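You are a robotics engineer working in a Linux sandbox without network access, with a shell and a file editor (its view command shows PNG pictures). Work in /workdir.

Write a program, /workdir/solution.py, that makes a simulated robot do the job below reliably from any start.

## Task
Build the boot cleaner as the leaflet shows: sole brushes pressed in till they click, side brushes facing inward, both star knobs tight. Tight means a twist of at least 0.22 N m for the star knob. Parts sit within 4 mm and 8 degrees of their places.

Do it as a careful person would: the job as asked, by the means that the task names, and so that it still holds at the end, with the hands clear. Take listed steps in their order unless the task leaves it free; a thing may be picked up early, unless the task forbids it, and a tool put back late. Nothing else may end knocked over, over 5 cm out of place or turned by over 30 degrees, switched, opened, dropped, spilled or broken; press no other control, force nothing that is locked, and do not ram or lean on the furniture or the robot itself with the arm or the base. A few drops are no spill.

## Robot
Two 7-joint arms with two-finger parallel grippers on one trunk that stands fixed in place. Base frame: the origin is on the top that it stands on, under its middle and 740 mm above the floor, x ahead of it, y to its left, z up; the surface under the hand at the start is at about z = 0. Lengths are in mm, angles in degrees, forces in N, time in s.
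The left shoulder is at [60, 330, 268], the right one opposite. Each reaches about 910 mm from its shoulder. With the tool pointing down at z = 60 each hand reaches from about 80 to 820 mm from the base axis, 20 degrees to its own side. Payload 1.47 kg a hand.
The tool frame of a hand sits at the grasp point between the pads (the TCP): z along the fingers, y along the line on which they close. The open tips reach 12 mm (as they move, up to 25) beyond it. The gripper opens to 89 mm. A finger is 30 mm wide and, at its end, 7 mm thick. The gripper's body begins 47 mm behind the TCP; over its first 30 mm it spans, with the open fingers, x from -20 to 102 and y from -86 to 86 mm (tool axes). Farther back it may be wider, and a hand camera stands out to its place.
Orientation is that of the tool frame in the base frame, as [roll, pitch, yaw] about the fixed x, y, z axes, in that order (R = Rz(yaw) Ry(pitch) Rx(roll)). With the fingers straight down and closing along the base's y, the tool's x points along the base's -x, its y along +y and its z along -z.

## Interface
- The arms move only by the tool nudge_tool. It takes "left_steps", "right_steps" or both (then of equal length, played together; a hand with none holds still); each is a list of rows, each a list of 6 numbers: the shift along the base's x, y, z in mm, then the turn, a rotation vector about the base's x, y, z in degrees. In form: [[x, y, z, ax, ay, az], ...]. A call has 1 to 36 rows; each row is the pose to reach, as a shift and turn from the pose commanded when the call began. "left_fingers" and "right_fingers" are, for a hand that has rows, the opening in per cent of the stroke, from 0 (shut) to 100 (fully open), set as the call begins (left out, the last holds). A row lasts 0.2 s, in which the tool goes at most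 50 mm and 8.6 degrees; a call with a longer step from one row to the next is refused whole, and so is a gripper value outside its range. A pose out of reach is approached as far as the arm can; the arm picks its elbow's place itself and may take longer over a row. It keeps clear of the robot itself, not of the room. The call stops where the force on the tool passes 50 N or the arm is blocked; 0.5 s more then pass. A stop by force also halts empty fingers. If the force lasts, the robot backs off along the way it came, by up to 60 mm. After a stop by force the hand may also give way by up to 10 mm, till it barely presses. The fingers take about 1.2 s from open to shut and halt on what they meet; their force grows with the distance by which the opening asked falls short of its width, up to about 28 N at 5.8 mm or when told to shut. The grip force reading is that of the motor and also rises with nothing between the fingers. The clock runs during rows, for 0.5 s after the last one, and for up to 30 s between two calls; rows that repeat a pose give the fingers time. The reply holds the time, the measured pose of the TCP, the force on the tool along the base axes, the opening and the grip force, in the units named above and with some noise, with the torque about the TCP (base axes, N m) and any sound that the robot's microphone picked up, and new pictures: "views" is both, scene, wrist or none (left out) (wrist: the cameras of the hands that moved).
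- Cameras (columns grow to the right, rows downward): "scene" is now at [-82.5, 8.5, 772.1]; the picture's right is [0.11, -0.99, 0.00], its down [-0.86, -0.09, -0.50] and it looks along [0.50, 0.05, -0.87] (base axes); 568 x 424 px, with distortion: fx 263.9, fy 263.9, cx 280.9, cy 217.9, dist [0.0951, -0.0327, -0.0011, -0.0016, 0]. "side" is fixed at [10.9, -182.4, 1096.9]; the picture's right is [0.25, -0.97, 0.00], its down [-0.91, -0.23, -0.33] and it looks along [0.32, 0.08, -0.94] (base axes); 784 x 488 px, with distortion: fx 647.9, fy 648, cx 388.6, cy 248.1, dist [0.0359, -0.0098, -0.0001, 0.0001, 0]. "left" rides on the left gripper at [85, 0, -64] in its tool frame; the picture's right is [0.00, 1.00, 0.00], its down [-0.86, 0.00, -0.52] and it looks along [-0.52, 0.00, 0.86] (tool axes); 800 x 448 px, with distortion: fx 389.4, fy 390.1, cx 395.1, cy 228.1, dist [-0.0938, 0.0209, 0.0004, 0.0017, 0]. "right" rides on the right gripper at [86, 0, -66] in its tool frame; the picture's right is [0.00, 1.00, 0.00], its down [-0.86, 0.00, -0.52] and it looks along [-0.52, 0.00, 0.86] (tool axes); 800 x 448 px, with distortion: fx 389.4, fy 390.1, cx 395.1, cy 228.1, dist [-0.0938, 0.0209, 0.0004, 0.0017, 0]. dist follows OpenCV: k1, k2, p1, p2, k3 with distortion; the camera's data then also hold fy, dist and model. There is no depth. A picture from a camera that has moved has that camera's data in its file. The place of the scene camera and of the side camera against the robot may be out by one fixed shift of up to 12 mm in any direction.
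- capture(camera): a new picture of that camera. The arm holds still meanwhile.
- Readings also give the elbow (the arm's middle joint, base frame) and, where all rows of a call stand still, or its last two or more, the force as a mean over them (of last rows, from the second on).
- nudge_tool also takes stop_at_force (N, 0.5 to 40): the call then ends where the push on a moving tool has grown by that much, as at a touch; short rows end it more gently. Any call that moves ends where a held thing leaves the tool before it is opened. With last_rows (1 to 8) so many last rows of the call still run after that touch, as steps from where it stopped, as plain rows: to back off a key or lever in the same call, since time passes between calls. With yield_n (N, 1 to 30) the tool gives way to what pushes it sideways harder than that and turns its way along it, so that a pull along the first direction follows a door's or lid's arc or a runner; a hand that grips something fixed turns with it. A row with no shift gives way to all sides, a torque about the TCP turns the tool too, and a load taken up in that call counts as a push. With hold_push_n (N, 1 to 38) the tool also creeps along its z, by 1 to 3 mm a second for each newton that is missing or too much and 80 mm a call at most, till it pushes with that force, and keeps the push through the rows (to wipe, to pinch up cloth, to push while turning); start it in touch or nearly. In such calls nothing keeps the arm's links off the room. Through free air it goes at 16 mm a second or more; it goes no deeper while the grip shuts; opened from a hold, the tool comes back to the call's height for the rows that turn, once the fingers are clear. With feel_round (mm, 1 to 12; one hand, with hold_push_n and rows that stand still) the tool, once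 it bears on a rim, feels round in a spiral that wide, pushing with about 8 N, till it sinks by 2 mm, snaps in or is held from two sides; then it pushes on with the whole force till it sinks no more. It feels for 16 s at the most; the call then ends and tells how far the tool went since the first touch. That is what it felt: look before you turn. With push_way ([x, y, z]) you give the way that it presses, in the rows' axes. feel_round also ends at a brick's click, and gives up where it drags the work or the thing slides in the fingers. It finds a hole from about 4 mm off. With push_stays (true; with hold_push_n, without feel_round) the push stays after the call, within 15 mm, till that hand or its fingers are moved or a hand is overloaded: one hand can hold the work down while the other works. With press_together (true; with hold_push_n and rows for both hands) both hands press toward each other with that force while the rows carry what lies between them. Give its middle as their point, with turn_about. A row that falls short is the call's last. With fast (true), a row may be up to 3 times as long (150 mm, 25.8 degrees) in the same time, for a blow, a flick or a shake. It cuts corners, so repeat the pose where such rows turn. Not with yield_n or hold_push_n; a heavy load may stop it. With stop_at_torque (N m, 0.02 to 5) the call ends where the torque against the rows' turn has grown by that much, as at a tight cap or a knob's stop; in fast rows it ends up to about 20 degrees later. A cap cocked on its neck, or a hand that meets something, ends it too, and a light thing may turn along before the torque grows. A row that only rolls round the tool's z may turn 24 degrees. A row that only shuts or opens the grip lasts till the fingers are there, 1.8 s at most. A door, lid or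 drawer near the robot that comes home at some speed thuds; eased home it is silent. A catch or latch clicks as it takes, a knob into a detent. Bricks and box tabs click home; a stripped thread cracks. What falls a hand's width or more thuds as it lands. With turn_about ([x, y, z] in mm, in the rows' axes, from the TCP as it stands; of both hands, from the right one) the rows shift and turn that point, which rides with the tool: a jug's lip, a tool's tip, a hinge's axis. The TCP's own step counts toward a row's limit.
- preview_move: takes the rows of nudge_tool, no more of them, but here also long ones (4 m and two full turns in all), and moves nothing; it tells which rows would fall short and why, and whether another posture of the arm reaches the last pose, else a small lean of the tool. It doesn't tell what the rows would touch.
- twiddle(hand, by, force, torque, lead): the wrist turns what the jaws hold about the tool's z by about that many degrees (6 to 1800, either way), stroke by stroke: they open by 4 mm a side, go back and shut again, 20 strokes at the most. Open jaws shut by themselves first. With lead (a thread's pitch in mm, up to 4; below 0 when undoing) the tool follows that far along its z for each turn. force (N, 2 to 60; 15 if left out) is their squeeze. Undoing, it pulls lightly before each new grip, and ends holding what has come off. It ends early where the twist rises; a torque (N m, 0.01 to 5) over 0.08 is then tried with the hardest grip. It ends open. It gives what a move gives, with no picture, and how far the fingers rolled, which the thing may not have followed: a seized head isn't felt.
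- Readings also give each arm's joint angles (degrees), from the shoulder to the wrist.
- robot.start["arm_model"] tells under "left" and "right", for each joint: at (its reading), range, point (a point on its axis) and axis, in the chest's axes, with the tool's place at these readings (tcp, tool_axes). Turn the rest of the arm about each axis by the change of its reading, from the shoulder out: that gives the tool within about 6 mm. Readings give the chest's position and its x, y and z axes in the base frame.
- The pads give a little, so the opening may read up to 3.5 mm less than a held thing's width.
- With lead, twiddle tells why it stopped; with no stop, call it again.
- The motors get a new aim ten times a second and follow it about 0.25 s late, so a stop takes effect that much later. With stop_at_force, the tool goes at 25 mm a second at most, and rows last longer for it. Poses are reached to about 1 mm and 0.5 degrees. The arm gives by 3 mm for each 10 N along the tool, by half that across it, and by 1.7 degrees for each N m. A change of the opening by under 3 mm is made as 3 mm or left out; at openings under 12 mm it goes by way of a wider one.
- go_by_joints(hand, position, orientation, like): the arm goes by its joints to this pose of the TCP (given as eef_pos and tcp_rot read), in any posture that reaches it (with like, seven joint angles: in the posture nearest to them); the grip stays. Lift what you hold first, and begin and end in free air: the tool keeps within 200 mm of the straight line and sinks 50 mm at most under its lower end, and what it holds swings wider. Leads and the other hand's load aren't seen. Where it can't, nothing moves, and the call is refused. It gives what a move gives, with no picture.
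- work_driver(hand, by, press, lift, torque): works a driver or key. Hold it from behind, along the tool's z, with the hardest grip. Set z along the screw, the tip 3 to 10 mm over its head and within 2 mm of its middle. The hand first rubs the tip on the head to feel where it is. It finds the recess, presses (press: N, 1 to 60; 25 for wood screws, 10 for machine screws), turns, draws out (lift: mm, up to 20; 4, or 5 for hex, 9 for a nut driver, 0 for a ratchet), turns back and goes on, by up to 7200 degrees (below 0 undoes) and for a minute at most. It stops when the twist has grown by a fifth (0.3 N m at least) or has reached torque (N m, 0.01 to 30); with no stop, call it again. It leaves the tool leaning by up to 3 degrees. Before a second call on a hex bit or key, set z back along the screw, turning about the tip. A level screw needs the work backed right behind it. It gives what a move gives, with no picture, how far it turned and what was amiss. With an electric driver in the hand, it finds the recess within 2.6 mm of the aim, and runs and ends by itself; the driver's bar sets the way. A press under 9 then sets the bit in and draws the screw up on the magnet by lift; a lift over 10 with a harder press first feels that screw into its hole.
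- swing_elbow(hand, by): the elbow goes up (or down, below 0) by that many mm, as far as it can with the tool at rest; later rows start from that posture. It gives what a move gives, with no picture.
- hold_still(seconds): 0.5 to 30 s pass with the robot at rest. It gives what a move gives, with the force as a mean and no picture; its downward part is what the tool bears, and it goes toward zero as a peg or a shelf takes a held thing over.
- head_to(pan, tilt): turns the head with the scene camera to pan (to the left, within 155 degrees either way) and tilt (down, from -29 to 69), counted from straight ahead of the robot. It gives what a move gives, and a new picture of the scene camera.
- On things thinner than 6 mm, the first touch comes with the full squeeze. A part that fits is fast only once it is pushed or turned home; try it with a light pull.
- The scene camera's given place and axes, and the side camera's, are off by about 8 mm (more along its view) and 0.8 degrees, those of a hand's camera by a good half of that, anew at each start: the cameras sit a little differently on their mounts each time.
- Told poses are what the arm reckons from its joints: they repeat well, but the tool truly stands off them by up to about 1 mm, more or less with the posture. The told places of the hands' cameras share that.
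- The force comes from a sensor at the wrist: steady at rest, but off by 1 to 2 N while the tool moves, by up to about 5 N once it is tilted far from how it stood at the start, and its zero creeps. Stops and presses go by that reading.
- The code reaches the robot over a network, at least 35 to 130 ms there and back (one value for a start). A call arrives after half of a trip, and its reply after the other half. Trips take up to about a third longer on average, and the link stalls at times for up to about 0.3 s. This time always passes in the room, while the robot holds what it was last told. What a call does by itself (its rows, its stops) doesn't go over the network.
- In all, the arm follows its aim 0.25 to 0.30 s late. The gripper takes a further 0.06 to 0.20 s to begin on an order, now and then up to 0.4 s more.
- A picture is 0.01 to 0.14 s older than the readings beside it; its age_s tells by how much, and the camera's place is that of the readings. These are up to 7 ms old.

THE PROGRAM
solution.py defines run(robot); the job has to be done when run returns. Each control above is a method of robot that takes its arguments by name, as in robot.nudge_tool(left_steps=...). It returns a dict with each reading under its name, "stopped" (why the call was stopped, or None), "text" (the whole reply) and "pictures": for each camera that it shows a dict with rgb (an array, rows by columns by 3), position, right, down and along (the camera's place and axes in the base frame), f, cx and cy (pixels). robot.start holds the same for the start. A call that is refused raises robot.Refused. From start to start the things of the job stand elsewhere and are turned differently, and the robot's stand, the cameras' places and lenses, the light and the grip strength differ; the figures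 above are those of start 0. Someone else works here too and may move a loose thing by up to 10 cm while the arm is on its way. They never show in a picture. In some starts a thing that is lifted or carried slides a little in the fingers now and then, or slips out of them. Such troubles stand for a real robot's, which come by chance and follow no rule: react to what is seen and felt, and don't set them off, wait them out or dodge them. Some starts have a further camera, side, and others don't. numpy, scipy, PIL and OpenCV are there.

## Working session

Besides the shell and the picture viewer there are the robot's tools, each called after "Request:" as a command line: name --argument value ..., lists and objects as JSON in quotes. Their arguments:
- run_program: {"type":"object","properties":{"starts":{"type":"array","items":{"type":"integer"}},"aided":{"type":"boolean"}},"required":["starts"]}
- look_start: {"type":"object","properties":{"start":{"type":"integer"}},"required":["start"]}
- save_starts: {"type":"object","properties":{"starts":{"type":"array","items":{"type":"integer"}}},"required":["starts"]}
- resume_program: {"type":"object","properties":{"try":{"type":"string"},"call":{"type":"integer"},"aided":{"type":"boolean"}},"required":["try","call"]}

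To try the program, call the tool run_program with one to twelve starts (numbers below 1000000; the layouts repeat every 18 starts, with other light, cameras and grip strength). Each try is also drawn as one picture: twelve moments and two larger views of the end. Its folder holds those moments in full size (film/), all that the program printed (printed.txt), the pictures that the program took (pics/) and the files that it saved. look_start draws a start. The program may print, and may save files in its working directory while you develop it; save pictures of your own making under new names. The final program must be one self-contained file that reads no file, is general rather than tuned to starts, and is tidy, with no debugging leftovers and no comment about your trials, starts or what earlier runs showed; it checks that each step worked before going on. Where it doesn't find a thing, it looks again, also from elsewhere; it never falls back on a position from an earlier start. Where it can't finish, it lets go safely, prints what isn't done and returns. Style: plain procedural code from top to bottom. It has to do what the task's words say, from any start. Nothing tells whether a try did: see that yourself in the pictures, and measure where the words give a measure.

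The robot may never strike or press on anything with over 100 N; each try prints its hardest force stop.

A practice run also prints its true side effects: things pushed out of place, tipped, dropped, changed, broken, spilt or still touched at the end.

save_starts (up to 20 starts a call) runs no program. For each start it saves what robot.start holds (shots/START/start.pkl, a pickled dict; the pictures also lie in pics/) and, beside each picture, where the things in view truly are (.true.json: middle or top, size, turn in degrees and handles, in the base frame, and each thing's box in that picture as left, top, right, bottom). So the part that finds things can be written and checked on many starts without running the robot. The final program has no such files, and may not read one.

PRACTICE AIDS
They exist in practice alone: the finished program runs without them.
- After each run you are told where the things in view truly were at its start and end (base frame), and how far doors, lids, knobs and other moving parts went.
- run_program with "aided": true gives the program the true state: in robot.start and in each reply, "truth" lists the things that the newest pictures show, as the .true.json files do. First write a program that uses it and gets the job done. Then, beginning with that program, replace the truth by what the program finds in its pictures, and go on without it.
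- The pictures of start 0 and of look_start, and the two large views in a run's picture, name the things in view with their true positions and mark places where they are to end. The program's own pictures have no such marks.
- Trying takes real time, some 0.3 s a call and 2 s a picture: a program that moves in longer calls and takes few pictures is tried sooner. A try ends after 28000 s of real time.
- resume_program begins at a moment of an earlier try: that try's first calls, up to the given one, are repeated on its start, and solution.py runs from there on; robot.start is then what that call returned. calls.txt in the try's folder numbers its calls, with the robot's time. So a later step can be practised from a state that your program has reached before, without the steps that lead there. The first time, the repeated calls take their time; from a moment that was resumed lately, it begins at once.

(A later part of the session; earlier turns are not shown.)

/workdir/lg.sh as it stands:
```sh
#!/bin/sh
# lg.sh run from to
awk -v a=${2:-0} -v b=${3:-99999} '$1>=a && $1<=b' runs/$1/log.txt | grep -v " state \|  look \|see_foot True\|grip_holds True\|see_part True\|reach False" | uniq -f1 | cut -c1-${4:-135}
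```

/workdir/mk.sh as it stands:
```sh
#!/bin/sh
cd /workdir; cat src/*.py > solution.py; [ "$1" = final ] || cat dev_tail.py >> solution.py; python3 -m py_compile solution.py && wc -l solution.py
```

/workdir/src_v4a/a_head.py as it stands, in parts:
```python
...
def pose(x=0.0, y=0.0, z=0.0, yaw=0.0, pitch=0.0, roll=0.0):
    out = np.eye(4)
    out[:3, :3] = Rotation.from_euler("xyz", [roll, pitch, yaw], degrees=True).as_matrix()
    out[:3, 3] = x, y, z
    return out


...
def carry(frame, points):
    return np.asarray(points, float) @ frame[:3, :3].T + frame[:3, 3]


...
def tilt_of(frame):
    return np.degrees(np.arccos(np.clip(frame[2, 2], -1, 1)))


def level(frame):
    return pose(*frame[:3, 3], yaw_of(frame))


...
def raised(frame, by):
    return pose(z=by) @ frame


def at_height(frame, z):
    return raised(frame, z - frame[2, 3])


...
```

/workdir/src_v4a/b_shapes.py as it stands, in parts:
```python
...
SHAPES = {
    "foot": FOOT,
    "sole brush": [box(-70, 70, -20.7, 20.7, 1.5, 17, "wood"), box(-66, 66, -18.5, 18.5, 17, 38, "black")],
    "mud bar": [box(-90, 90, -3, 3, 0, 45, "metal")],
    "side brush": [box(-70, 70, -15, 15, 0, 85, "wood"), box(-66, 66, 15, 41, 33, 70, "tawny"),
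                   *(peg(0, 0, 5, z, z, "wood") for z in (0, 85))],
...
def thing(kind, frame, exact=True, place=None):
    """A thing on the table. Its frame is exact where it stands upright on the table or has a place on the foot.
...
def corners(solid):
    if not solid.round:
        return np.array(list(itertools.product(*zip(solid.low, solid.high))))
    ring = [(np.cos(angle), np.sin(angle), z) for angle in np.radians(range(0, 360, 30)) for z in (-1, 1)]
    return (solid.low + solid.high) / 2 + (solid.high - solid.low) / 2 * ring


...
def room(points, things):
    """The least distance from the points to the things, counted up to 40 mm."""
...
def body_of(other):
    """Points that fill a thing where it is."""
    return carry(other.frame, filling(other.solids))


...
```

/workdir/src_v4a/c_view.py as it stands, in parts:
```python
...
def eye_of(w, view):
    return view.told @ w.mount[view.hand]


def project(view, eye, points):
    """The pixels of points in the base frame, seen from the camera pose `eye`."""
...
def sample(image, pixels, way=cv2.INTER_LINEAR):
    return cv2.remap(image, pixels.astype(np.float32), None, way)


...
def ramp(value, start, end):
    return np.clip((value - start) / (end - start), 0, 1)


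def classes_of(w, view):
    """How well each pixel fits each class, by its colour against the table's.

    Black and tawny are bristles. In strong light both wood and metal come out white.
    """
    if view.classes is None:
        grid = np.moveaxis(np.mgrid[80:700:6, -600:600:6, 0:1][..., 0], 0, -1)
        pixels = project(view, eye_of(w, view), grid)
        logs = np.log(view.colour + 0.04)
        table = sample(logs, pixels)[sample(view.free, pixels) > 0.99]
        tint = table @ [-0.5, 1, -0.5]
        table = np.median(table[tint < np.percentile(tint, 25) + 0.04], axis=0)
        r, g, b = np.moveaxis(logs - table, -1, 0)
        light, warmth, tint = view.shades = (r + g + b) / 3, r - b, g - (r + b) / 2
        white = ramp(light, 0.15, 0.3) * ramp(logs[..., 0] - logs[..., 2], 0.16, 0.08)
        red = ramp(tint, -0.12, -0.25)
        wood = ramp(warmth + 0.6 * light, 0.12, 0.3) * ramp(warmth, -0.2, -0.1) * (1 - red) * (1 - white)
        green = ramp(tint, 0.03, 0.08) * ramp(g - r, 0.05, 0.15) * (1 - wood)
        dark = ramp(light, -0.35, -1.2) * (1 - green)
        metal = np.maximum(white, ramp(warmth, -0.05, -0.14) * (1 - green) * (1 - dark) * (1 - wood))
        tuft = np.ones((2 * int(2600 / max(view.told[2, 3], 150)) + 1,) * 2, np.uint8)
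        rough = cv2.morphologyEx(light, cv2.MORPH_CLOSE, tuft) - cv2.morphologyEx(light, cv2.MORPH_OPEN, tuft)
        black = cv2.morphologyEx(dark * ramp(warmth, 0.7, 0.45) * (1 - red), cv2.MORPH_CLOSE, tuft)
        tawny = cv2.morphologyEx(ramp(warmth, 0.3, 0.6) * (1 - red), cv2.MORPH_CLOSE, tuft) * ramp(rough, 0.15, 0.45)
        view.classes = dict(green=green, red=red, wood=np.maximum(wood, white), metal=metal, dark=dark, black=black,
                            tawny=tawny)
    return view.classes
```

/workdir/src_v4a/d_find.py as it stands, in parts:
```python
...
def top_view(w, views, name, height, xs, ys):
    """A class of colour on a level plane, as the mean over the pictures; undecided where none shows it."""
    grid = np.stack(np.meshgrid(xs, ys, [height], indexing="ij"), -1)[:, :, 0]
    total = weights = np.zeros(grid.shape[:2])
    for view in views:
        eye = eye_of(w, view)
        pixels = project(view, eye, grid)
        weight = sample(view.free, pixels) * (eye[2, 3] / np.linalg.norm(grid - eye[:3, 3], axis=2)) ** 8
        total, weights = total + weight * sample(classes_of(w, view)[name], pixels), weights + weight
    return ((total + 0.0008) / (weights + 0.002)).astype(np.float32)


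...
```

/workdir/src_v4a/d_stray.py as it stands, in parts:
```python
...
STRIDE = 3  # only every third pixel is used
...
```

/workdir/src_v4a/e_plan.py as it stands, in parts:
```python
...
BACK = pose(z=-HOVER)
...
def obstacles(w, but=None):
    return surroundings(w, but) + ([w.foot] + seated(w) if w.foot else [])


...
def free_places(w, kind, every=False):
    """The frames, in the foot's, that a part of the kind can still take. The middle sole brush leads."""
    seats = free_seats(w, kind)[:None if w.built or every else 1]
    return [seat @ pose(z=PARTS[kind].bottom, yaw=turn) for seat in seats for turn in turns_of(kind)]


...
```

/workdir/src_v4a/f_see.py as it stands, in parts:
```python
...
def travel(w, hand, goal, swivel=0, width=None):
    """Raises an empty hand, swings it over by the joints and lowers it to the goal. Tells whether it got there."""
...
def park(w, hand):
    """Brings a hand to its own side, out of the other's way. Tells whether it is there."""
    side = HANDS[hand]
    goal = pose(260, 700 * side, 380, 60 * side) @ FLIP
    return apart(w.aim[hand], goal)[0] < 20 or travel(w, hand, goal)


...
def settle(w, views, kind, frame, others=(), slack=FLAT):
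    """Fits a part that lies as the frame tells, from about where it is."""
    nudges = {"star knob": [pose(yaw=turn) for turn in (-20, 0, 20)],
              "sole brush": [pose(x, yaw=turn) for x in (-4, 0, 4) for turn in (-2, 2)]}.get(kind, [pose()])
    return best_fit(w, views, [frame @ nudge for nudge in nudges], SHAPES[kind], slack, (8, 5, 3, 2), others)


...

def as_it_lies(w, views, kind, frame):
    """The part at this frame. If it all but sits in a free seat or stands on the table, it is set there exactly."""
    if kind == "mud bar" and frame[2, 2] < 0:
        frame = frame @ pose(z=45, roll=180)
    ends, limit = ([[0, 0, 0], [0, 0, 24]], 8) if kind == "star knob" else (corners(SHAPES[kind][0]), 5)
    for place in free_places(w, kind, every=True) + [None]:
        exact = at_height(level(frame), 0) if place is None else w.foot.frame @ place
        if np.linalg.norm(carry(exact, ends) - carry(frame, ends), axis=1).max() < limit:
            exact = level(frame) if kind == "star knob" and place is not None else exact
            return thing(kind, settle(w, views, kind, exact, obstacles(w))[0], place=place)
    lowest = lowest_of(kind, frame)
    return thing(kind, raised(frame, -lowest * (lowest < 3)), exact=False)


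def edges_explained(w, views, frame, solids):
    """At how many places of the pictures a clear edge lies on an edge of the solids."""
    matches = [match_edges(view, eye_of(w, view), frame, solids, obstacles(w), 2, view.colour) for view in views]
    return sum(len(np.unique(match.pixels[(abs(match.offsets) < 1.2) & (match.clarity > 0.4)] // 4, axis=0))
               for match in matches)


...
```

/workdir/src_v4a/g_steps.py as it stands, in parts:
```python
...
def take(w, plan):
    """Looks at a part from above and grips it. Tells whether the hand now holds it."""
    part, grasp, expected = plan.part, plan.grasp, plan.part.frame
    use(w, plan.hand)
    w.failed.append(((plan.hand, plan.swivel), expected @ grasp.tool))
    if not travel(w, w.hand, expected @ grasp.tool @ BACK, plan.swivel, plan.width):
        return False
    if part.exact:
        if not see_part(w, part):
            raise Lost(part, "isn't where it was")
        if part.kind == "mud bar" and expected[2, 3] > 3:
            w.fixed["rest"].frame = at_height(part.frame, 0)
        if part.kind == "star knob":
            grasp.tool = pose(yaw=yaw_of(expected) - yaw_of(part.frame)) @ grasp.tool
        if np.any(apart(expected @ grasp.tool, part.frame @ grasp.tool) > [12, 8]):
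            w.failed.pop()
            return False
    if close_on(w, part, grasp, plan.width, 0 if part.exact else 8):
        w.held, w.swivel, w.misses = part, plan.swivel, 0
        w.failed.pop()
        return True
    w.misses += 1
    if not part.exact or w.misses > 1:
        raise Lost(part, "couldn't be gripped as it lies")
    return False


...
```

```bash
cd /workdir; ./lg.sh 025_start44 70; echo; ./lg.sh 025_start45 70; cat runs/025_start44/printed.txt
```

```text
  80.2 calib left [-1.9 -3.5 0.5 0.3 0.2 0.3] [380.1 111.7 -1.8] 0.80
  80.2 parts True sole[181 480 28] sole[423 410 151] sole[297 -181 49] mud [535 225 81] side[422 -149 -107] side[626 295 -75] rain[204 
  80.2 BEFORE rain cover [204.3 331.6 10.5] [171.1]
  80.2 DRAG rain cover [204 332 11]
 120.8     reply l [213.2 331.4 42.8] err [1 -0 20] F [-0 0 1] o 0.0 F  
 126.0     reply l [281.4 331.6 148.0] err [-2 0 -5] F [0 -0 0] o 0.0   
 128.6 draw_clear RAISED Lost had to be drawn clear
 128.6 AIM [274.3 331.6 10.5]
 142.3   identify rain cover 4 2.45 ('[274 331 0 171 0]', True, False)
 142.3     TRUTH mine [274 331 7] true ([273.0, 331.0, 8.0], 81.0, 0)
 142.3 AFTER [274.4 331.4 10.5] [171.3] True
 142.3 BEFORE sole brush [181.0 480.5 18.0] [28.1]
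 142.3 DRAG sole brush [181 480 18]
 155.3     reply l [185.5 488.0 65.9] err [0 0 42] F [0 0 0] o 0.0 F  
 160.8     reply l [219.7 546.3 172.5] err [-1 -2 -3] F [0 0 -0] o 0.0   
 162.6 draw_clear RAISED Lost had to be drawn clear
 162.6 AIM [216.0 541.1 18.0]
 174.5   identify sole brush 4 1.22 ('[219 534 3 -152 12]', False, False)
 174.5     TRUTH mine [217 537 22] true ([217.0, 533.0, 19.0], 118.0, 0)
 174.5 AFTER [217.3 536.9 20.4] [-152.0] False
 174.5 BEFORE star knob [194.7 260.6 14.5] [10.8]
 174.5 DRAG star knob [195 261 15]
 191.8     reply l [203.0 256.4 51.9] err [1 -0 29] F [0 -0 2] o 0.0 F  
 193.7     reply l [182.7 192.5 28.1] err [-8 5 -24] F [1 6 12] o 0.0   
 198.9 draw_clear RAISED Lost had to be drawn clear
 198.9 AIM [182.6 191.6 14.5]
 198.9     reply l [192.5 180.7 162.4] err [-1 -0 -3] F [-0 -0 0] o 0.0   
 213.4   locate_foot [0.1 0.3 0.0 0.0 0.0 0.0] 0.35
 213.4   identify star knob 4 1.57 ('[182 257 7 55 54]', False, False)
 213.4     TRUTH mine [182 248 14] true ([181.0, 247.0, 14.0], 55.0, 53)
 213.4 AFTER [182.0 245.4 15.8] [55.0] False
 213.4 BEFORE side brush [429.3 -151.2 44.8] [-106.6]
 213.4 DRAG side brush [429 -151 45]
 234.3     reply r [429.6 -151.4 109.2] err [0 -0 85] F [-0 0 1] o 0.0 F  
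 240.2     reply r [417.3 -220.3 216.4] err [-0 0 -3] F [-0 0 0] o 0.0   
 242.0 draw_clear RAISED Lost had to be drawn clear
 242.0 AIM [417.1 -220.2 44.8]
 253.8   identify side brush 4 1.87 ('[413 -213 0 -108 0]', True, False)
 253.8     TRUTH mine [425 -217 42] true ([425.0, -217.0, 43.0], -18.0, 0)
 253.8 AFTER [419.5 -215.0 44.8] [-107.7] True

  74.2 calib left [0.9 1.9 2.3 0.0 -0.0 0.2] [353.2 -42.0 -10.6] 0.83
  74.2 parts True sole[282 322 127] sole[415 -414 159] sole[285 162 3] mud [510 -38 78] side[610 125 24] side[487 -281 91] rain[309 -27
  74.2 BEFORE rain cover [308.8 -278.2 10.5] [113.6]
  74.2 DRAG rain cover [309 -278 11]
 115.8     reply r [313.0 -285.7 43.6] err [0 -0 21] F [0 -0 1] o 0.0 F  
 117.5     reply r [261.8 -329.9 43.4] err [2 1 -0] F [2 2 7] o 0.0   
 121.1     reply r [258.7 -329.6 151.1] err [-1 1 -2] F [-0 0 -0] o 0.0   
 122.9 draw_clear RAISED Lost had to be drawn clear
 122.9 AIM [255.1 -323.2 10.5]
 122.9     reply r [259.3 -329.4 162.4] err [-1 1 -3] F [0 -0 0] o 0.0   
 135.6   identify rain cover 4 2.35 ('[258 -321 0 112 0]', True, False)
 135.6     TRUTH mine [258 -321 8] true ([258.0, -322.0, 8.0], 22.0, 0)
 135.6 AFTER [258.5 -321.3 10.5] [112.0] True
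 135.6 BEFORE sole brush [282.3 321.5 18.0] [127.2]
 135.6 DRAG sole brush [282 322 18]
 150.6     reply l [290.9 321.5 66.0] err [0 -0 42] F [-0 0 0] o 0.0 F  
 152.4     reply l [350.5 322.0 39.1] err [-10 0 -27] F [-0 0 -0] o 0.0   
 157.6 draw_clear RAISED Lost had to be drawn clear
 157.6 AIM [352.3 321.5 18.0]
 169.3   identify sole brush 4 1.35 ('[282 310 0 128 0]', True, False)
 169.3     TRUTH mine [282 310 20] true ([282.0, 309.0, 19.0], 38.0, 0)
 169.3 AFTER [281.6 309.8 18.0] [127.8] True
 169.3 BEFORE star knob [182.0 38.8 14.5] [7.7]
 169.3 DRAG star knob [182 39 15]
 190.4     reply r [182.1 39.0 49.0] err [0 0 25] F [0 -0 1] o 0.0 F  
 195.9     reply r [111.8 38.9 155.9] err [-0 -0 -3] F [0 -0 -0] o 0.0   
 197.7 draw_clear RAISED Lost had to be drawn clear
 197.7 AIM [112.0 38.8 14.5]
 197.7     reply r [111.6 38.4 162.4] err [-0 -1 -3] F [-0 0 -0] o 0.0   
 208.5   identify star knob 3 2.11 ('[113 39 0 -111 0]', True, False)
 208.5     TRUTH mine [113 39 12] true ([114.0, 39.0, 12.0], -172.0, 0)
 208.5 AFTER [112.5 39.1 14.5] [-111.4] True
 208.5 BEFORE side brush [606.8 131.4 44.8] [24.4]
 208.5 DRAG side brush [607 131 45]
 227.9     reply l [606.8 131.5 109.7] err [0 0 85] F [-1 0 1] o 0.0 F  
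 230.2     reply l [543.9 155.9 109.9] err [3 0 0] F [3 1 5] o 0.0   
 233.5     reply l [541.0 155.6 215.1] err [-0 0 -5] F [-0 0 -0] o 0.0   
 235.3 draw_clear RAISED Lost had to be drawn clear
 235.3 AIM [541.0 155.3 44.8]
 246.5   identify side brush 4 1.55 ('[555 143 0 24 0]', True, False)
 246.5     TRUTH mine [550 155 42] true ([550.0, 154.0, 43.0], 114.0, 0)
 246.5 AFTER [552.0 149.7 44.8] [23.9] True
pictures 36 real s 491 cpu 83
```

```bash
cd /workdir; python3 - <<'EOF'
import re
p='src/f_see.py'; s=open(p).read()
old=s[s.index('def as_it_lies'):s.index('def edges_explained')]
new='''def as_it_lies(w, views, kind, frame):
    """The part at this frame. If it all but sits in a free seat or stands on the table, it is set there exactly."""
    if kind == "mud bar" and frame[2, 2] < 0:
        frame = frame @ pose(z=45, roll=180)
    ends, limit = ([[0, 0, 0], [0, 0, 24]], 8) if kind == "star knob" else (corners(SHAPES[kind][0]), 5)
    if room(body_of(thing(kind, frame)), obstacles(w)) > 8 and tilt_of(frame) < 20:
        limit = 15  # it has nothing to lean on
    for place in free_places(w, kind, every=True) + [None]:
        exact = at_height(level(frame), 0) if place is None else w.foot.frame @ place
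        if np.linalg.norm(carry(exact, ends) - carry(frame, ends), axis=1).max() < limit:
            exact = level(frame) if kind == "star knob" and place is not None else exact
            return thing(kind, settle(w, views, kind, exact, obstacles(w))[0], place=place)
    lowest = carry(frame, corners(SHAPES[kind][0]))[:, 2].min()
    return thing(kind, raised(frame, -lowest * (lowest < 3)), exact=False)


'''
s=s.replace(old,new); open(p,'w').write(s)
EOF
./mk.sh
```

```text
1767 solution.py
```

Request:
run_program --starts '[46,47,48,49,50,51,52,53,54,55,56,57]' --aided true

```text
start 46: the simulator could not run this start; take another

start 47: the simulator could not run this start; take another

start 48: the simulator could not run this start; take another

start 49: the simulator could not run this start; take another

start 50: the program ran to its end; ended at 1214 s after 477 calls; force stops 0; side effects: none; picture: runs/026_start50/film.png
truly, at the start (base frame, mm): boot cleaner foot middle [341.0, 46.0, 55.0], turned -91.0 degrees; side brush middle [544.0, 247.0, 43.0], turned 99.0 degrees; rain cover middle [311.0, -210.0, 8.0], turned 146.0 degrees; side brush middle [460.0, -242.0, 43.0], turned -147.0 degrees; rain cover middle [142.0, 54.0, 8.0], turned 146.0 degrees; mud bar middle [532.0, 73.0, 29.0], turned -96.0 degrees; sole brush middle [362.0, 299.0, 19.0], turned -94.0 degrees; sole brush middle [391.0, 456.0, 19.0], turned 43.0 degrees; sole brush middle [222.0, -353.0, 19.0], turned -68.0 degrees; star knob middle [177.0, 191.0, 12.0], turned 70.0 degrees; star knob middle [111.0, -115.0, 12.0], turned 25.0 degrees; boot cleaner leaflet middle [652.0, -261.0, 133.0], turned -90.0 degrees; slotted rest middle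 [532.0, 73.0, 9.0], turned -96.0 degrees
truly, at the end (base frame, mm): boot cleaner foot middle [340.0, 46.0, 55.0], turned -91.0 degrees; side brush middle [350.0, 140.0, 55.0], turned -91.0 degrees; rain cover middle [349.0, 154.0, 92.0], turned -92.0 degrees; side brush middle [344.0, -49.0, 55.0], turned 89.0 degrees; rain cover middle [346.0, -61.0, 92.0], turned 89.0 degrees; mud bar middle [259.0, 49.0, 35.0], turned -91.0 degrees; sole brush middle [348.0, 102.0, 31.0], turned 89.0 degrees; sole brush middle [347.0, 46.0, 31.0], turned 89.0 degrees; sole brush middle [346.0, -10.0, 31.0], turned -92.0 degrees; star knob middle [350.0, 154.0, 112.0], turned -138.0 degrees; star knob middle [344.0, -62.0, 112.0], turned -20.0 degrees
The sole brush has been set down for a new look.
The sole brush slipped in the fingers.
The star knob slipped in the fingers.
The boot cleaner is built.
pictures 85 real s 3298 cpu 215

start 51: the simulator could not run this start; take another

start 52: the simulator could not run this start; take another

start 53: the simulator could not run this start; take another

start 54: the simulator could not run this start; take another

start 55: the program ran to its end; ended at 951 s after 337 calls; force stops 0; side effects: none; picture: runs/026_start55/film.png
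truly, at the start (base frame, mm): boot cleaner foot middle [304.0, 2.0, 55.0], turned -79.0 degrees; side brush middle [562.0, 126.0, 43.0], turned -9.0 degrees; rain cover middle [238.0, -345.0, 8.0], turned 74.0 degrees; side brush middle [412.0, -277.0, 43.0], turned 154.0 degrees; rain cover middle [66.0, 157.0, 8.0], turned 21.0 degrees; mud bar middle [480.0, 88.0, 29.0], turned -98.0 degrees; sole brush middle [271.0, 217.0, 19.0], turned -83.0 degrees; sole brush middle [253.0, 290.0, 19.0], turned -90.0 degrees; sole brush middle [225.0, -202.0, 19.0], turned -105.0 degrees; star knob middle [386.0, 337.0, 12.0], turned 35.0 degrees; star knob middle [95.0, -61.0, 12.0], turned -18.0 degrees; boot cleaner leaflet middle [604.0, -292.0, 133.0], turned -94.0 degrees; slotted rest middle [480.0, 88.0, 9.0], turned -98.0 degrees
truly, at the end (base frame, mm): boot cleaner foot middle [304.0, 2.0, 55.0], turned -79.0 degrees; side brush middle [292.0, 97.0, 55.0], turned -79.0 degrees; rain cover middle [332.0, -103.0, 92.0], turned 101.0 degrees; side brush middle [329.0, -90.0, 54.0], turned 101.0 degrees; rain cover middle [289.0, 109.0, 92.0], turned 101.0 degrees; mud bar middle [225.0, -13.0, 35.0], turned -79.0 degrees; sole brush middle [299.0, 58.0, 31.0], turned -78.0 degrees; sole brush middle [321.0, -51.0, 31.0], turned -79.0 degrees; sole brush middle [310.0, 4.0, 31.0], turned -79.0 degrees; star knob middle [289.0, 109.0, 112.0], turned -6.0 degrees; star knob middle [331.0, -102.0, 112.0], turned -74.0 degrees
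The sole brush had to be drawn clear.
The boot cleaner is built.
pictures 60 real s 2733 cpu 170

start 56: the simulator could not run this start; take another

start 57: the simulator could not run this start; take another
```

```bash
cd /workdir; ls -d runs/026*; for d in runs/026_start46 runs/026_start47; do ls -la $d 2>/dev/null; done; free -g; nproc; df -h /workdir | tail -1
```

```text
runs/026_start46
runs/026_start47
runs/026_start48
runs/026_start49
runs/026_start50
runs/026_start51
runs/026_start52
runs/026_start53
runs/026_start54
runs/026_start55
runs/026_start56
runs/026_start57
total 108
drwxr-xr-x  4 agent agent  4096 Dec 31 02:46 .
drwxr-xr-x 74 agent agent  4096 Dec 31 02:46 ..
drwxr-xr-x  2 agent agent  4096 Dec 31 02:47 .link
-rw-r--r--  1 agent agent     0 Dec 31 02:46 log.txt
drwxr-xr-x  2 agent agent  4096 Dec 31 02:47 pics
-rw-r--r--  1 agent agent     0 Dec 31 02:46 printed.txt
-rw-r--r--  1 agent agent 90485 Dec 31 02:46 solution.py
total 112
drwxr-xr-x  4 agent agent  4096 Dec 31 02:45 .
drwxr-xr-x 74 agent agent  4096 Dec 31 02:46 ..
drwxr-xr-x  2 agent agent  4096 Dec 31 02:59 .link
-rw-r--r--  1 agent agent   142 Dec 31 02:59 log.txt
drwxr-xr-x  2 agent agent  4096 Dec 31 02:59 pics
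-rw-r--r--  1 agent agent     0 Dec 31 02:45 printed.txt
-rw-r--r--  1 agent agent 90485 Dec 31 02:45 solution.py
               total        used        free      shared  buff/cache   available
Mem:               3           0           3           0           0           3
Swap:              0           0           0
2
/dev/vda        252G  5.0G   77G   7% /
```

```bash
cd /workdir; ./lg.sh 026_start50 70 | head -150
```

```text
 146.8 calib left [-5.7 0.4 5.1 0.5 -0.5 -0.1] [347.9 45.0 -1.4] 0.81
 146.8 parts True sole[362 300 179] sole[392 456 133] sole[222 -353 22] mud [532 73 85] side[544 234 9] side[470 -234 122] rain[142 53 
 146.8 PLAN sole brush [392 456 0] tilt 0 left 0 w 66 side 0 direct 
 193.9  close_on True [0.0 -0.0 -0.4 0.0 0.0 0.0] 0.75
 200.7   haul True [380 44 96]
 205.7     reply l [380.5 44.8 45.6] err [0 0 4] F [-0 0 1] o 42.0 F  u 13.1
 207.3  lower_into True 13.1 [0 0]
 211.6     reply l [347.4 45.1 75.8] err [-1 -0 8] F [-0 0 1] o 0.0 F  
 213.7   feel_top 0.2
 213.7     reply l [347.4 45.0 74.6] err [0 0 0] F [-10 9 27] o 0.0  heard: snap 
 216.1     reply l [347.4 45.3 94.8] err [0 0 -10] F [0 0 0] o 0.0   
 217.5  press_home True
 217.5 PLAN sole brush [362 300 0] tilt 0 left 0 w 66 side 0 direct 
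 232.8  close_on True [0.1 -0.0 0.1 0.0 0.0 0.0] 0.79
 240.1   haul True [381 100 95]
 242.8     reply l [381.6 100.4 49.6] err [0 0 4] F [-0 0 -0] o 42.0 F  u 17.5
 246.0   grip_holds False 57:1.7 16:0.8
 246.0  lower_into False 22.6 [0 56]
 246.0 PUT DOWN
 253.2   haul True [382 283 57]
 253.2     reply l [382.5 282.1 32.3] err [1 -1 8] F [-1 1 1] o 42.0 F  u 0.4
 259.6 put_down RAISED Lost has been set down for a new look
 275.1   identify sole brush 4 0.47 ('[350 283 6 172 20]', False, False)
 275.1     TRUTH mine [351 290 24] true ([349.0, 287.0, 19.0], -98.0, 0)
 298.6   identify sole brush 4 1.26 ('[351 291 0 172 0]', True, False)
 298.6     TRUTH mine [351 291 20] true ([349.0, 287.0, 19.0], -98.0, 0)
 298.6 PLAN sole brush [351 291 0] tilt 0 right 0 w 66 side 0 direct 
 329.9  close_on True [0.2 0.0 -0.2 0.0 0.0 0.0] 0.98
 329.9     reply r [352.7 236.2 79.1] err [-26 248 -58] F [0 -0 -0] o 8.3  the held thing left the tool; the commanded pose   u 46.7
 332.8 take_reply RAISED Lost slipped in the fingers
 354.3   locate_foot [0.4 0.2 0.0 0.0 0.0 -0.0] 0.26
 354.3   identify sole brush 4 1.13 ('[368 263 0 153 0]', True, False)
 354.3     TRUTH mine [368 263 20] true ([366.0, 262.0, 19.0], -116.0, 0)
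 354.3 PLAN sole brush [368 263 0] tilt 0 left 0 w 66 side 0 direct 
 380.1  close_on True [-0.1 0.0 0.3 0.0 0.0 0.0] 0.73
 389.7   haul True [382 100 95]
 392.6     reply l [382.1 100.5 50.9] err [0 0 5] F [0 0 -0] o 42.0 F  u 19.1
 399.1     reply l [380.1 100.7 45.0] err [0 0 4] F [0 1 1] o 42.0 F  u 13.1
 400.9  lower_into True 13.1 [0 56]
 405.2     reply l [349.3 100.2 75.8] err [-0 -1 8] F [0 0 1] o 0.0 F  
 407.4   feel_top 0.2
 407.4     reply l [349.7 100.2 74.7] err [0 0 0] F [-8 6 26] o 0.0  heard: snap 
 409.8     reply l [348.8 100.8 94.4] err [-1 1 -10] F [0 0 0] o 0.0   
 411.2  press_home True
 411.2 PLAN sole brush [222 -353 0] tilt 0 right -168 w 66 side 0 direct 
 436.6  close_on True [-4.0 0.0 -0.1 0.0 0.0 0.0] 0.80
 452.2   haul True [383 -12 95]
 454.9     reply r [383.3 -10.7 51.8] err [1 -0 6] F [-1 0 1] o 42.0 F  u 19.6
 461.7     reply r [380.2 -9.9 45.8] err [-0 1 4] F [0 0 1] o 42.0 F  u 13.6
 463.4  lower_into True 13.6 [0 -56]
 468.5     reply r [346.5 -10.0 76.2] err [0 -0 9] F [0 -0 1] o 0.0 F  
 470.7   feel_top 0.6
 470.7     reply r [346.6 -9.8 74.9] err [0 0 0] F [-6 -4 26] o 0.0  heard: snap 
 473.1     reply r [346.3 -10.6 92.5] err [-0 -1 -12] F [0 0 0] o 0.0   
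 474.4  press_home True
 474.4 PLAN mud bar [532 73 6] tilt 0 right 0 w 30 side 0 direct 
 493.8  close_on True [0.7 0.0 -0.1 0.0 0.0 0.0] 0.78
 500.0   haul True [261 73 110]
 505.6     reply r [259.6 72.6 59.1] err [1 0 4] F [0 1 -0] o 6.0 F  u 12.3
 508.5  lower_into True 12.3 [-88 0]
 511.2   see_seated True [0.6 -0.7 -0.2 0.0 0.0 0.3] 0.92
 511.2 PLAN side brush [470 -234 0] tilt 0 right 0 w 54 side 0 direct 
 525.8  close_on True [-0.5 0.0 0.2 0.0 0.0 0.0] 0.98
 535.4   haul True [343 -62 223]
 543.8     reply r [344.0 -61.9 108.7] err [0 0 4] F [-0 0 -2] o 29.9 F  u 12.2
 546.7  lower_into True 12.2 [0 -108]
 549.5   see_seated True [-0.3 0.1 -0.0 0.0 0.0 -0.1] 0.95
 549.5 PLAN side brush [544 234 0] tilt 0 left 0 w 54 side 0 direct 
 569.1  close_on True [0.0 0.0 0.3 0.0 0.0 0.0] 0.91
 577.4   haul True [348 154 223]
 579.4     reply l [350.6 152.6 204.9] err [-1 -0 6] F [-0 0 -2] o 29.9 F  u 108.5
 583.7     reply l [353.9 153.5 205.6] err [1 0 6] F [-0 1 -2] o 29.9 F  u 109.2
 593.8     reply l [349.2 153.2 108.6] err [-0 0 4] F [-0 1 -2] o 29.9 F  u 12.2
 596.7  lower_into True 12.2 [0 108]
 599.5   see_seated True [0.1 0.3 0.3 0.0 0.0 0.2] 0.96
 599.5 PLAN rain cover [142 53 0] tilt 0 right 0 w 62 side 0 direct 
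 622.0  close_on True [-0.3 0.0 0.2 0.0 0.0 0.0] 0.82
 628.0   haul True [346 -63 141]
 632.0     reply r [344.5 -61.5 111.7] err [0 1 4] F [-0 0 0] o 38.1 F  u 85.3
 634.4  lower_into True 85.3 [0 -108]
 637.1   see_seated True [0.2 0.7 0.1 0.0 0.0 0.2] 0.89
 637.1 PLAN rain cover [310 -210 0] tilt 0 right 0 w 62 side 0 direct 
 652.1  close_on True [0.2 -0.0 -0.4 0.0 0.0 0.0] 0.74
 659.2   haul True [349 154 142]
 661.1     reply r [349.5 154.7 124.0] err [-0 0 6] F [-0 0 1] o 38.1 F  u 97.0
 665.5     reply r [347.8 154.5 123.8] err [0 0 6] F [-0 0 0] o 38.1 F  u 96.8
 669.6     reply r [351.6 153.8 124.2] err [0 -0 6] F [-0 0 1] o 38.1 F  u 97.2
 673.8     reply r [348.4 155.6 123.8] err [-0 0 6] F [0 0 1] o 38.1 F  u 96.8
 680.1     reply r [349.2 153.5 111.7] err [1 1 4] F [-1 -1 5] o 38.1   u 84.7
 682.3  lower_into True 84.7 [0 108]
 682.3     reply r [349.2 153.5 111.6] err [1 1 4] F [0 0 0] o 56.4   
 685.7   see_seated True [1.0 1.0 0.0 0.0 0.0 -0.2] 0.97
 685.7 PLAN star knob [109 -116 0] tilt 0 right -168 w 59.5 side 0 direct 
 691.7   travel False right [109 -116 141]
 691.7 PLAN star knob [109 -116 0] tilt 0 right -168 w 59.5 side 0 direct 
 696.4   travel False right [109 -116 141]
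 696.4 PLAN star knob [109 -116 0] tilt 0 right -168 w 59.5 side 0 direct 
 701.6   travel False right [109 -116 141]
 701.6 PLAN star knob [109 -116 0] tilt 0 right -168 w 59.5 side 0 direct 
 706.2   travel False right [109 -116 141]
 706.2 PLAN star knob [109 -116 0] tilt 0 right -168 w 59.5 side 0 direct 
 710.7   travel False right [109 -116 141]
 710.7 PLAN star knob [109 -116 0] tilt 0 right -168 w 59.5 side 0 direct 
 715.3   travel False right [109 -116 141]
 715.3 PLAN star knob [109 -116 0] tilt 0 right -168 w 59.5 side 0 direct 
 719.8   travel False right [109 -116 141]
 719.8 PLAN star knob [109 -116 0] tilt 0 right -168 w 59.5 side 0 direct 
 724.4   travel False right [109 -116 141]
 724.4 PLAN star knob [177 190 0] tilt 0 left -168 w 59.5 side 0 direct 
 747.6  close_on True [0.0 -0.3 -0.9 0.0 0.0 0.0] 0.70
 747.6     reply l [190.5 84.1 48.9] err [-159 -70 -110] F [-0 1 0] o 0.0  the held thing left the tool; the commanded pose   u 16.9
 752.5 take_reply RAISED Lost slipped in the fingers
 771.6   locate_foot [-0.0 0.0 0.0 0.0 0.0 0.0] 0.41
 771.6   identify star knob 4 2.27 ('[195 132 0 -58 0]', True, False)
 771.6     TRUTH mine [195 132 12] true ([194.0, 133.0, 12.0], 62.0, 0)
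 771.6 PLAN star knob [195 132 0] tilt 0 left 0 w 59.5 side 0 direct 
 799.8  close_on True [-0.1 -0.1 -0.1 0.0 0.0 -0.0] 0.63
 807.8   haul True [349 154 158]
 809.8     reply l [351.6 153.1 140.5] err [0 -0 6] F [0 1 1] o 35.5 F  u 109.1
 815.5   takes_thread False
 819.1     reply l [349.1 154.0 139.2] err [-0 1 5] F [-1 2 0] o 35.5 F  u 107.8
 822.6     reply l [349.4 154.5 139.0] err [0 0 -4] F [-0 2 0] o 35.5 F  u 107.6
 824.4   takes_thread True
 824.4  lower_into True 107.6 [0 108]
 824.4     reply l [349.1 154.3 135.2] err [0 0 0] F [-0 1 1] o 52.0   
 893.5     reply l [349.8 154.7 130.8] err [0 0 0] F [-0 1 1] o 51.7   
 960.8     reply l [350.0 153.9 133.1] err [0 0 0] F [0 1 1] o 52.0 the twist at the wrist rose to the torque asked fo  
 990.6     reply l [349.4 154.1 148.5] err [-0 -0 8] F [-0 1 2] o 0.0 F  
 992.8   feel_top 0.2
 994.2  tighten True
 994.2 PLAN star knob [109 -116 0] tilt 0 right -168 w 59.5 side 0 direct 
1017.1  close_on True [-0.1 -0.2 -0.1 0.0 0.0 -0.0] 0.66
1023.0   haul True [346 -62 158]
1025.0     reply r [343.9 -61.7 139.3] err [0 0 5] F [-0 0 0] o 35.5 F  u 107.9
1028.8     reply r [343.7 -61.2 139.1] err [0 0 -4] F [-0 0 -0] o 35.5 F  u 107.7
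1030.6   takes_thread True
1030.6  lower_into True 107.7 [0 -108]
1030.6     reply r [344.5 -61.2 135.2] err [0 0 0] F [-0 0 0] o 52.0   
1095.8     reply r [344.3 -60.8 132.8] err [0 0 0] F [-0 -0 -0] o 52.0   
1160.8     reply r [344.2 -61.3 132.5] err [0 0 0] F [-0 -0 0] o 52.0 the twist at the wrist rose to the torque asked fo  
1202.8     reply r [343.7 -61.4 148.7] err [0 -0 8] F [-1 0 0] o 0.0 F  
1205.0   feel_top 0.4
1206.5  tighten True
```

```bash
cd /workdir; ./lg.sh 026_start55 70 | head -120
```

```text
 127.5 calib left [5.0 -3.3 5.8 -0.1 -0.1 -0.1] [310.6 3.4 11.2] 0.83
 127.5 parts True sole[253 292 4] sole[272 216 8] sole[225 -202 165] mud [480 88 82] side[550 127 -99] side[424 -284 63] rain[238 -346 
 127.5 PLAN sole brush [225 -202 0] tilt 0 left 0 w 66 side 0 direct 
 172.8  close_on True [0.4 -0.0 -0.3 0.0 0.0 0.0] 0.84
 178.0   haul True [342 10 95]
 183.0     reply l [343.1 9.8 45.6] err [0 -0 4] F [-1 1 0] o 42.0 F  u 13.3
 184.9  lower_into True 13.3 [0 0]
 189.9     reply l [311.7 3.4 75.6] err [0 -0 8] F [-0 0 1] o 0.0 F  
 192.2   feel_top 0.0
 192.2     reply l [312.2 2.6 74.2] err [0 0 0] F [-6 8 26] o 0.0  heard: snap 
 194.7     reply l [311.0 3.8 91.7] err [-1 1 -12] F [-0 -0 0] o 0.0   
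 196.2  press_home True
 196.2 DRAG sole brush [272 216 18]
 207.5     reply l [271.4 216.4 62.5] err [-0 -0 37] F [-0 -0 0] o 0.0 F  
 213.6     reply l [341.1 216.4 169.9] err [-0 0 -3] F [-0 -0 -0] o 0.0   
 215.7 draw_clear RAISED Lost had to be drawn clear
 229.8   locate_foot [-0.6 0.0 0.0 0.0 0.0 -0.0] 0.23
 229.8   identify sole brush 4 1.65 ('[341 217 0 -172 0]', True, False)
 229.8     TRUTH mine [341 217 20] true ([341.0, 217.0, 19.0], -82.0, 0)
 229.8 PLAN sole brush [341 217 0] tilt 0 left 0 w 66 side 0 direct 
 256.8  close_on True [-0.1 0.0 -0.1 0.0 0.0 0.0] 0.50
 264.7   haul True [331 65 95]
 269.8     reply l [331.3 64.6 45.6] err [0 0 4] F [-0 0 -1] o 42.0 F  u 13.3
 271.4  lower_into True 13.3 [0 56]
 276.5     reply l [299.7 57.6 75.6] err [0 -0 8] F [-0 -0 1] o 0.0 F  
 278.8   feel_top 0.0
 278.8     reply l [300.0 57.0 74.2] err [0 0 0] F [-7 8 27] o 0.0  heard: snap 
 281.2     reply l [298.7 57.9 94.4] err [-1 1 -10] F [-0 -0 -1] o 0.0   
 282.7  press_home True
 282.7 PLAN sole brush [253 292 0] tilt 0 right 0 w 66 side 0 direct 
 306.2  close_on True [-0.3 0.0 -0.1 0.0 0.0 0.0] 0.98
 314.6   haul True [353 -46 95]
 319.8     reply r [353.5 -45.1 45.2] err [0 1 4] F [0 -0 1] o 42.0 F  u 13.0
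 321.7  lower_into True 13.0 [0 -56]
 326.4     reply r [322.0 -52.1 75.7] err [0 -0 8] F [1 0 -0] o 0.0 F heard: snap st 
 328.6   feel_top 0.1
 328.6     reply r [322.5 -51.8 74.6] err [0 0 0] F [-7 -8 28] o 0.0   
 331.1     reply r [321.7 -52.7 93.2] err [-1 -1 -11] F [1 0 -1] o 0.0   
 332.6  press_home True
 332.6 PLAN mud bar [480 88 6] tilt 0 right 0 w 30 side 0 direct 
 346.6  close_on True [0.7 0.0 0.4 0.0 0.0 0.0] 0.79
 352.9   haul True [220 10 109]
 358.9     reply r [220.6 10.7 58.3] err [0 0 4] F [0 -0 1] o 6.0 F  u 12.0
 362.0  lower_into True 12.0 [-88 0]
 364.9   see_seated True [-0.2 -0.4 -0.3 0.0 0.0 -0.1] 0.99
 364.9 PLAN side brush [424 -284 0] tilt 0 right 0 w 54 side 0 direct 
 380.0  close_on True [0.2 0.0 -0.6 0.0 0.0 0.0] 0.93
 385.9   haul True [331 -102 224]
 394.4     reply r [331.1 -103.7 108.9] err [-1 0 4] F [1 0 -3] o 30.0 F  u 11.6
 397.7  lower_into True 11.6 [0 -108]
 400.7   see_seated True [-0.2 0.3 -0.3 0.0 0.0 -0.0] 0.96
 400.7 PLAN side brush [550 127 0] tilt 0 left 0 w 54 side 0 direct 
 421.6  close_on True [-0.6 0.0 0.1 0.0 0.0 0.0] 0.88
 427.9   haul True [289 108 224]
 436.4     reply l [289.9 108.8 108.7] err [0 -0 4] F [-0 -0 -2] o 30.0 F  u 12.1
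 439.4  lower_into True 12.1 [0 108]
 442.3   see_seated True [-0.7 -0.1 0.1 0.0 0.0 0.1] 0.91
 442.3 PLAN rain cover [67 157 0] tilt 0 left 168 w 62 side 0 direct 
 460.7  close_on True [-0.6 0.0 -0.4 0.0 0.0 0.0] 0.60
 467.3   haul True [290 109 142]
 469.2     reply l [289.5 110.1 124.1] err [-0 1 6] F [-0 -0 0] o 38.0 F  u 97.1
 476.0     reply l [288.0 108.9 112.0] err [0 -0 4] F [-0 -0 0] o 38.0 F  u 85.0
 478.3  lower_into True 85.0 [0 108]
 481.1   see_seated True [1.3 0.0 0.1 0.0 0.0 -0.2] 0.94
 481.1 PLAN rain cover [238 -346 0] tilt 0 right 168 w 62 side 0 direct 
 509.6  close_on True [0.5 -0.0 -0.3 0.0 0.0 0.0] 0.65
 516.6   haul True [333 -102 142]
 521.0     reply r [332.4 -102.7 111.7] err [0 0 4] F [1 0 -0] o 38.0 F  u 84.8
 523.4  lower_into True 84.8 [0 -108]
 526.3   see_seated True [0.2 0.3 -0.6 0.0 0.0 -0.2] 0.90
 526.3 PLAN star knob [387 337 0] tilt 0 left 0 w 59.5 side 0 direct 
 551.4  close_on True [-0.2 0.1 -0.5 0.0 0.0 -0.0] 0.64
 557.7   haul True [290 109 159]
 559.7     reply l [289.8 109.5 139.4] err [-0 -0 5] F [-0 -0 0] o 35.6 F  u 107.6
 563.7     reply l [289.4 109.0 139.3] err [0 0 -4] F [-0 -0 -0] o 35.6 F  u 107.5
 565.4   takes_thread True
 565.4  lower_into True 107.5 [0 108]
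 565.4     reply l [289.1 109.3 136.2] err [0 0 0] F [-1 -0 -0] o 52.0   
 635.2     reply l [289.1 109.7 132.3] err [0 0 0] F [-0 -0 -0] o 52.0   
 701.3     reply l [288.9 109.5 133.0] err [0 0 0] F [-0 -0 -0] o 52.0 the twist at the wrist rose to the torque asked fo  
 732.0     reply l [289.3 109.0 148.4] err [0 -0 8] F [-0 -0 0] o 0.0 F  
 734.2   feel_top 0.1
 735.6  tighten True
 735.6 PLAN star knob [95 -61 0] tilt 0 left 0 w 59.5 side 0 direct 
 755.8  close_on True [-0.0 -0.3 -0.4 0.0 0.0 -0.0] 0.70
 762.4   haul True [332 -102 159]
 764.3     reply l [331.1 -102.3 139.0] err [-1 -0 4] F [-1 -0 0] o 35.6 F  u 107.3
 768.3     reply l [331.1 -102.3 138.8] err [0 0 -4] F [-1 0 -0] o 35.6 F  u 107.1
 770.1   takes_thread True
 770.1  lower_into True 107.1 [0 -108]
 770.1     reply l [331.2 -101.9 136.8] err [0 0 0] F [-0 -1 -0] o 52.0   
 837.7     reply l [330.8 -101.7 131.5] err [0 0 0] F [-1 -0 -0] o 52.0   
 903.7     reply l [330.8 -102.4 133.0] err [0 0 0] F [-0 -0 -0] o 52.0 the twist at the wrist rose to the torque asked fo  
 943.7     reply l [330.9 -102.5 148.2] err [-0 0 8] F [-0 -1 0] o 0.0 F  
 946.0   feel_top -0.1
 947.5  tighten True
```

```bash
cd /workdir; python3 - <<'EOF'
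def sub(p,a,b,n=1):
    s=open(p).read(); assert s.count(a)>=1,(p,a); open(p,'w').write(s.replace(a,b))
s=open('src/c_view.py').read()
old=s[s.index('def classes_of'):]
new='''def shades_of(w, view):
    """The light, the warmth and the tint of each pixel, against the table's."""
    grid = np.moveaxis(np.mgrid[80:700:6, -600:600:6, 0:1][..., 0], 0, -1)
    pixels, logs = project(view, eye_of(w, view), grid), np.log(view.colour + 0.04)
    table = sample(logs, pixels)[sample(view.free, pixels) > 0.99]
    tint = table @ [-0.5, 1, -0.5]
    r, g, b = np.moveaxis(logs - np.median(table[tint < np.percentile(tint, 25) + 0.04], axis=0), -1, 0)
    return (r + g + b) / 3, r - b, g - (r + b) / 2


def class_map(w, view, name):
    """How well each pixel fits a class of colour.

    Black and tawny are bristles. In strong light both wood and metal come out white.
    """
    if view.classes is None:
        light, warmth, tint = shades_of(w, view)
        white = ramp(light, 0.15, 0.3) * ramp(np.log((view.colour[..., 0] + 0.04) / (view.colour[..., 2] + 0.04)), 0.16, 0.08)
        red = ramp(tint, -0.12, -0.25)
        wood = ramp(warmth + 0.6 * light, 0.12, 0.3) * ramp(warmth, -0.2, -0.1) * (1 - red) * (1 - white)
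        green = ramp(tint, 0.03, 0.08) * ramp(tint - warmth / 2, 0.05, 0.15) * (1 - wood)
        dark = ramp(light, -0.35, -1.2) * (1 - green)
        metal = np.maximum(white, ramp(warmth, -0.05, -0.14) * (1 - green) * (1 - dark) * (1 - wood))
        tuft = np.ones((2 * int(2600 / max(view.told[2, 3], 150)) + 1,) * 2, np.uint8)
        rough = cv2.morphologyEx(light, cv2.MORPH_CLOSE, tuft) - cv2.morphologyEx(light, cv2.MORPH_OPEN, tuft)
        black = cv2.morphologyEx(dark * ramp(warmth, 0.7, 0.45) * (1 - red), cv2.MORPH_CLOSE, tuft)
        tawny = cv2.morphologyEx(ramp(warmth, 0.3, 0.6) * (1 - red), cv2.MORPH_CLOSE, tuft) * ramp(rough, 0.15, 0.45)
        maps = dict(green=green, red=red, wood=np.maximum(wood, white), metal=metal, dark=dark, black=black, tawny=tawny)
        view.classes = {key: np.uint8(255 * image + 0.5) for key, image in maps.items()}
    return view.classes[name] / np.float32(255)

'''
new=new.replace('''        white = ramp(light, 0.15, 0.3) * ramp(np.log((view.colour[..., 0] + 0.04) / (view.colour[..., 2] + 0.04)), 0.16, 0.08)
''','''        glow = np.log((view.colour[..., 0] + 0.04) / (view.colour[..., 2] + 0.04))
        white = ramp(light, 0.15, 0.3) * ramp(glow, 0.16, 0.08)
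''').replace('''        maps = dict(green=green, red=red, wood=np.maximum(wood, white), metal=metal, dark=dark, black=black, tawny=tawny)
''','''        wood = np.maximum(wood, white)
        maps = dict(green=green, red=red, wood=wood, metal=metal, dark=dark, black=black, tawny=tawny)
''')
open('src/c_view.py','w').write(s.replace(old,new))
sub('src/d_find.py','classes_of(w, view)[name]','class_map(w, view, name)')
sub('src/d_stray.py','''    classes_of(w, view)
    shades = np.transpose(view.shades, (1, 2, 0))[::STRIDE, ::STRIDE]
''','''    shades = np.dstack(shades_of(w, view))[::STRIDE, ::STRIDE]
''')
sub('src/f_see.py','''tilt_of(frame) < 20:
        limit = 15''','''tilt_of(frame) < 25:
        limit = 20''')
sub('src/g_steps.py','''    if not travel(w, w.hand, expected @ grasp.tool @ BACK, plan.swivel, plan.width):
        return False
''','''    way = w.hand, expected @ grasp.tool @ BACK, plan.swivel, plan.width
    if not travel(w, *way) and not (park(w, w.hand) and travel(w, *way)):
        return False
''')
EOF
grep -n "classes_of\|\.shades" src/*.py dev_tail.py; python3 m3.py; OMP_NUM_THREADS=1 python3 t23.py runs/026_start50 runs/026_start55
```

```text
import 80 peak 80 cpu 0.6
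load 172 peak 178 cpu 1.3
views 291 peak 291 cpu 2.1
leaflet 369 peak 369 cpu 4.3
parts 365 peak 409 cpu 43.0
colours 383 peak 409 cpu 45.6
0.602901577129298
identify 403 peak 575 cpu 68.6
026_start50 so 1.00(0.81 0.59)/0.57(0.40 0.37) mu 0.91(0.64 0.59)/0.33(0.25 0.20) si 1.06(0.77 0.67)/0.43(0.34 0.26) ra 1.00(0.85 0.58)/0.44(0.20 0.34) st 1.13(0.98 0.64)/0.73(0.24 0.61)
026_start55 so 0.97(0.80 0.57)/0.72(0.48 0.48) mu 1.08(0.73 0.71)/0.32(0.22 0.20) si 1.24(0.71 0.88)/0.36(0.25 0.24) ra 1.21(0.68 0.88)/0.40(0.23 0.29) st 1.38(0.99 0.88)/0.80(0.24 0.68)
```

```bash
cd /workdir; ./mk.sh; rm -rf runs/026_start4[6-9] runs/026_start5[1-4] runs/026_start5[67]
```

```text
1771 solution.py
```

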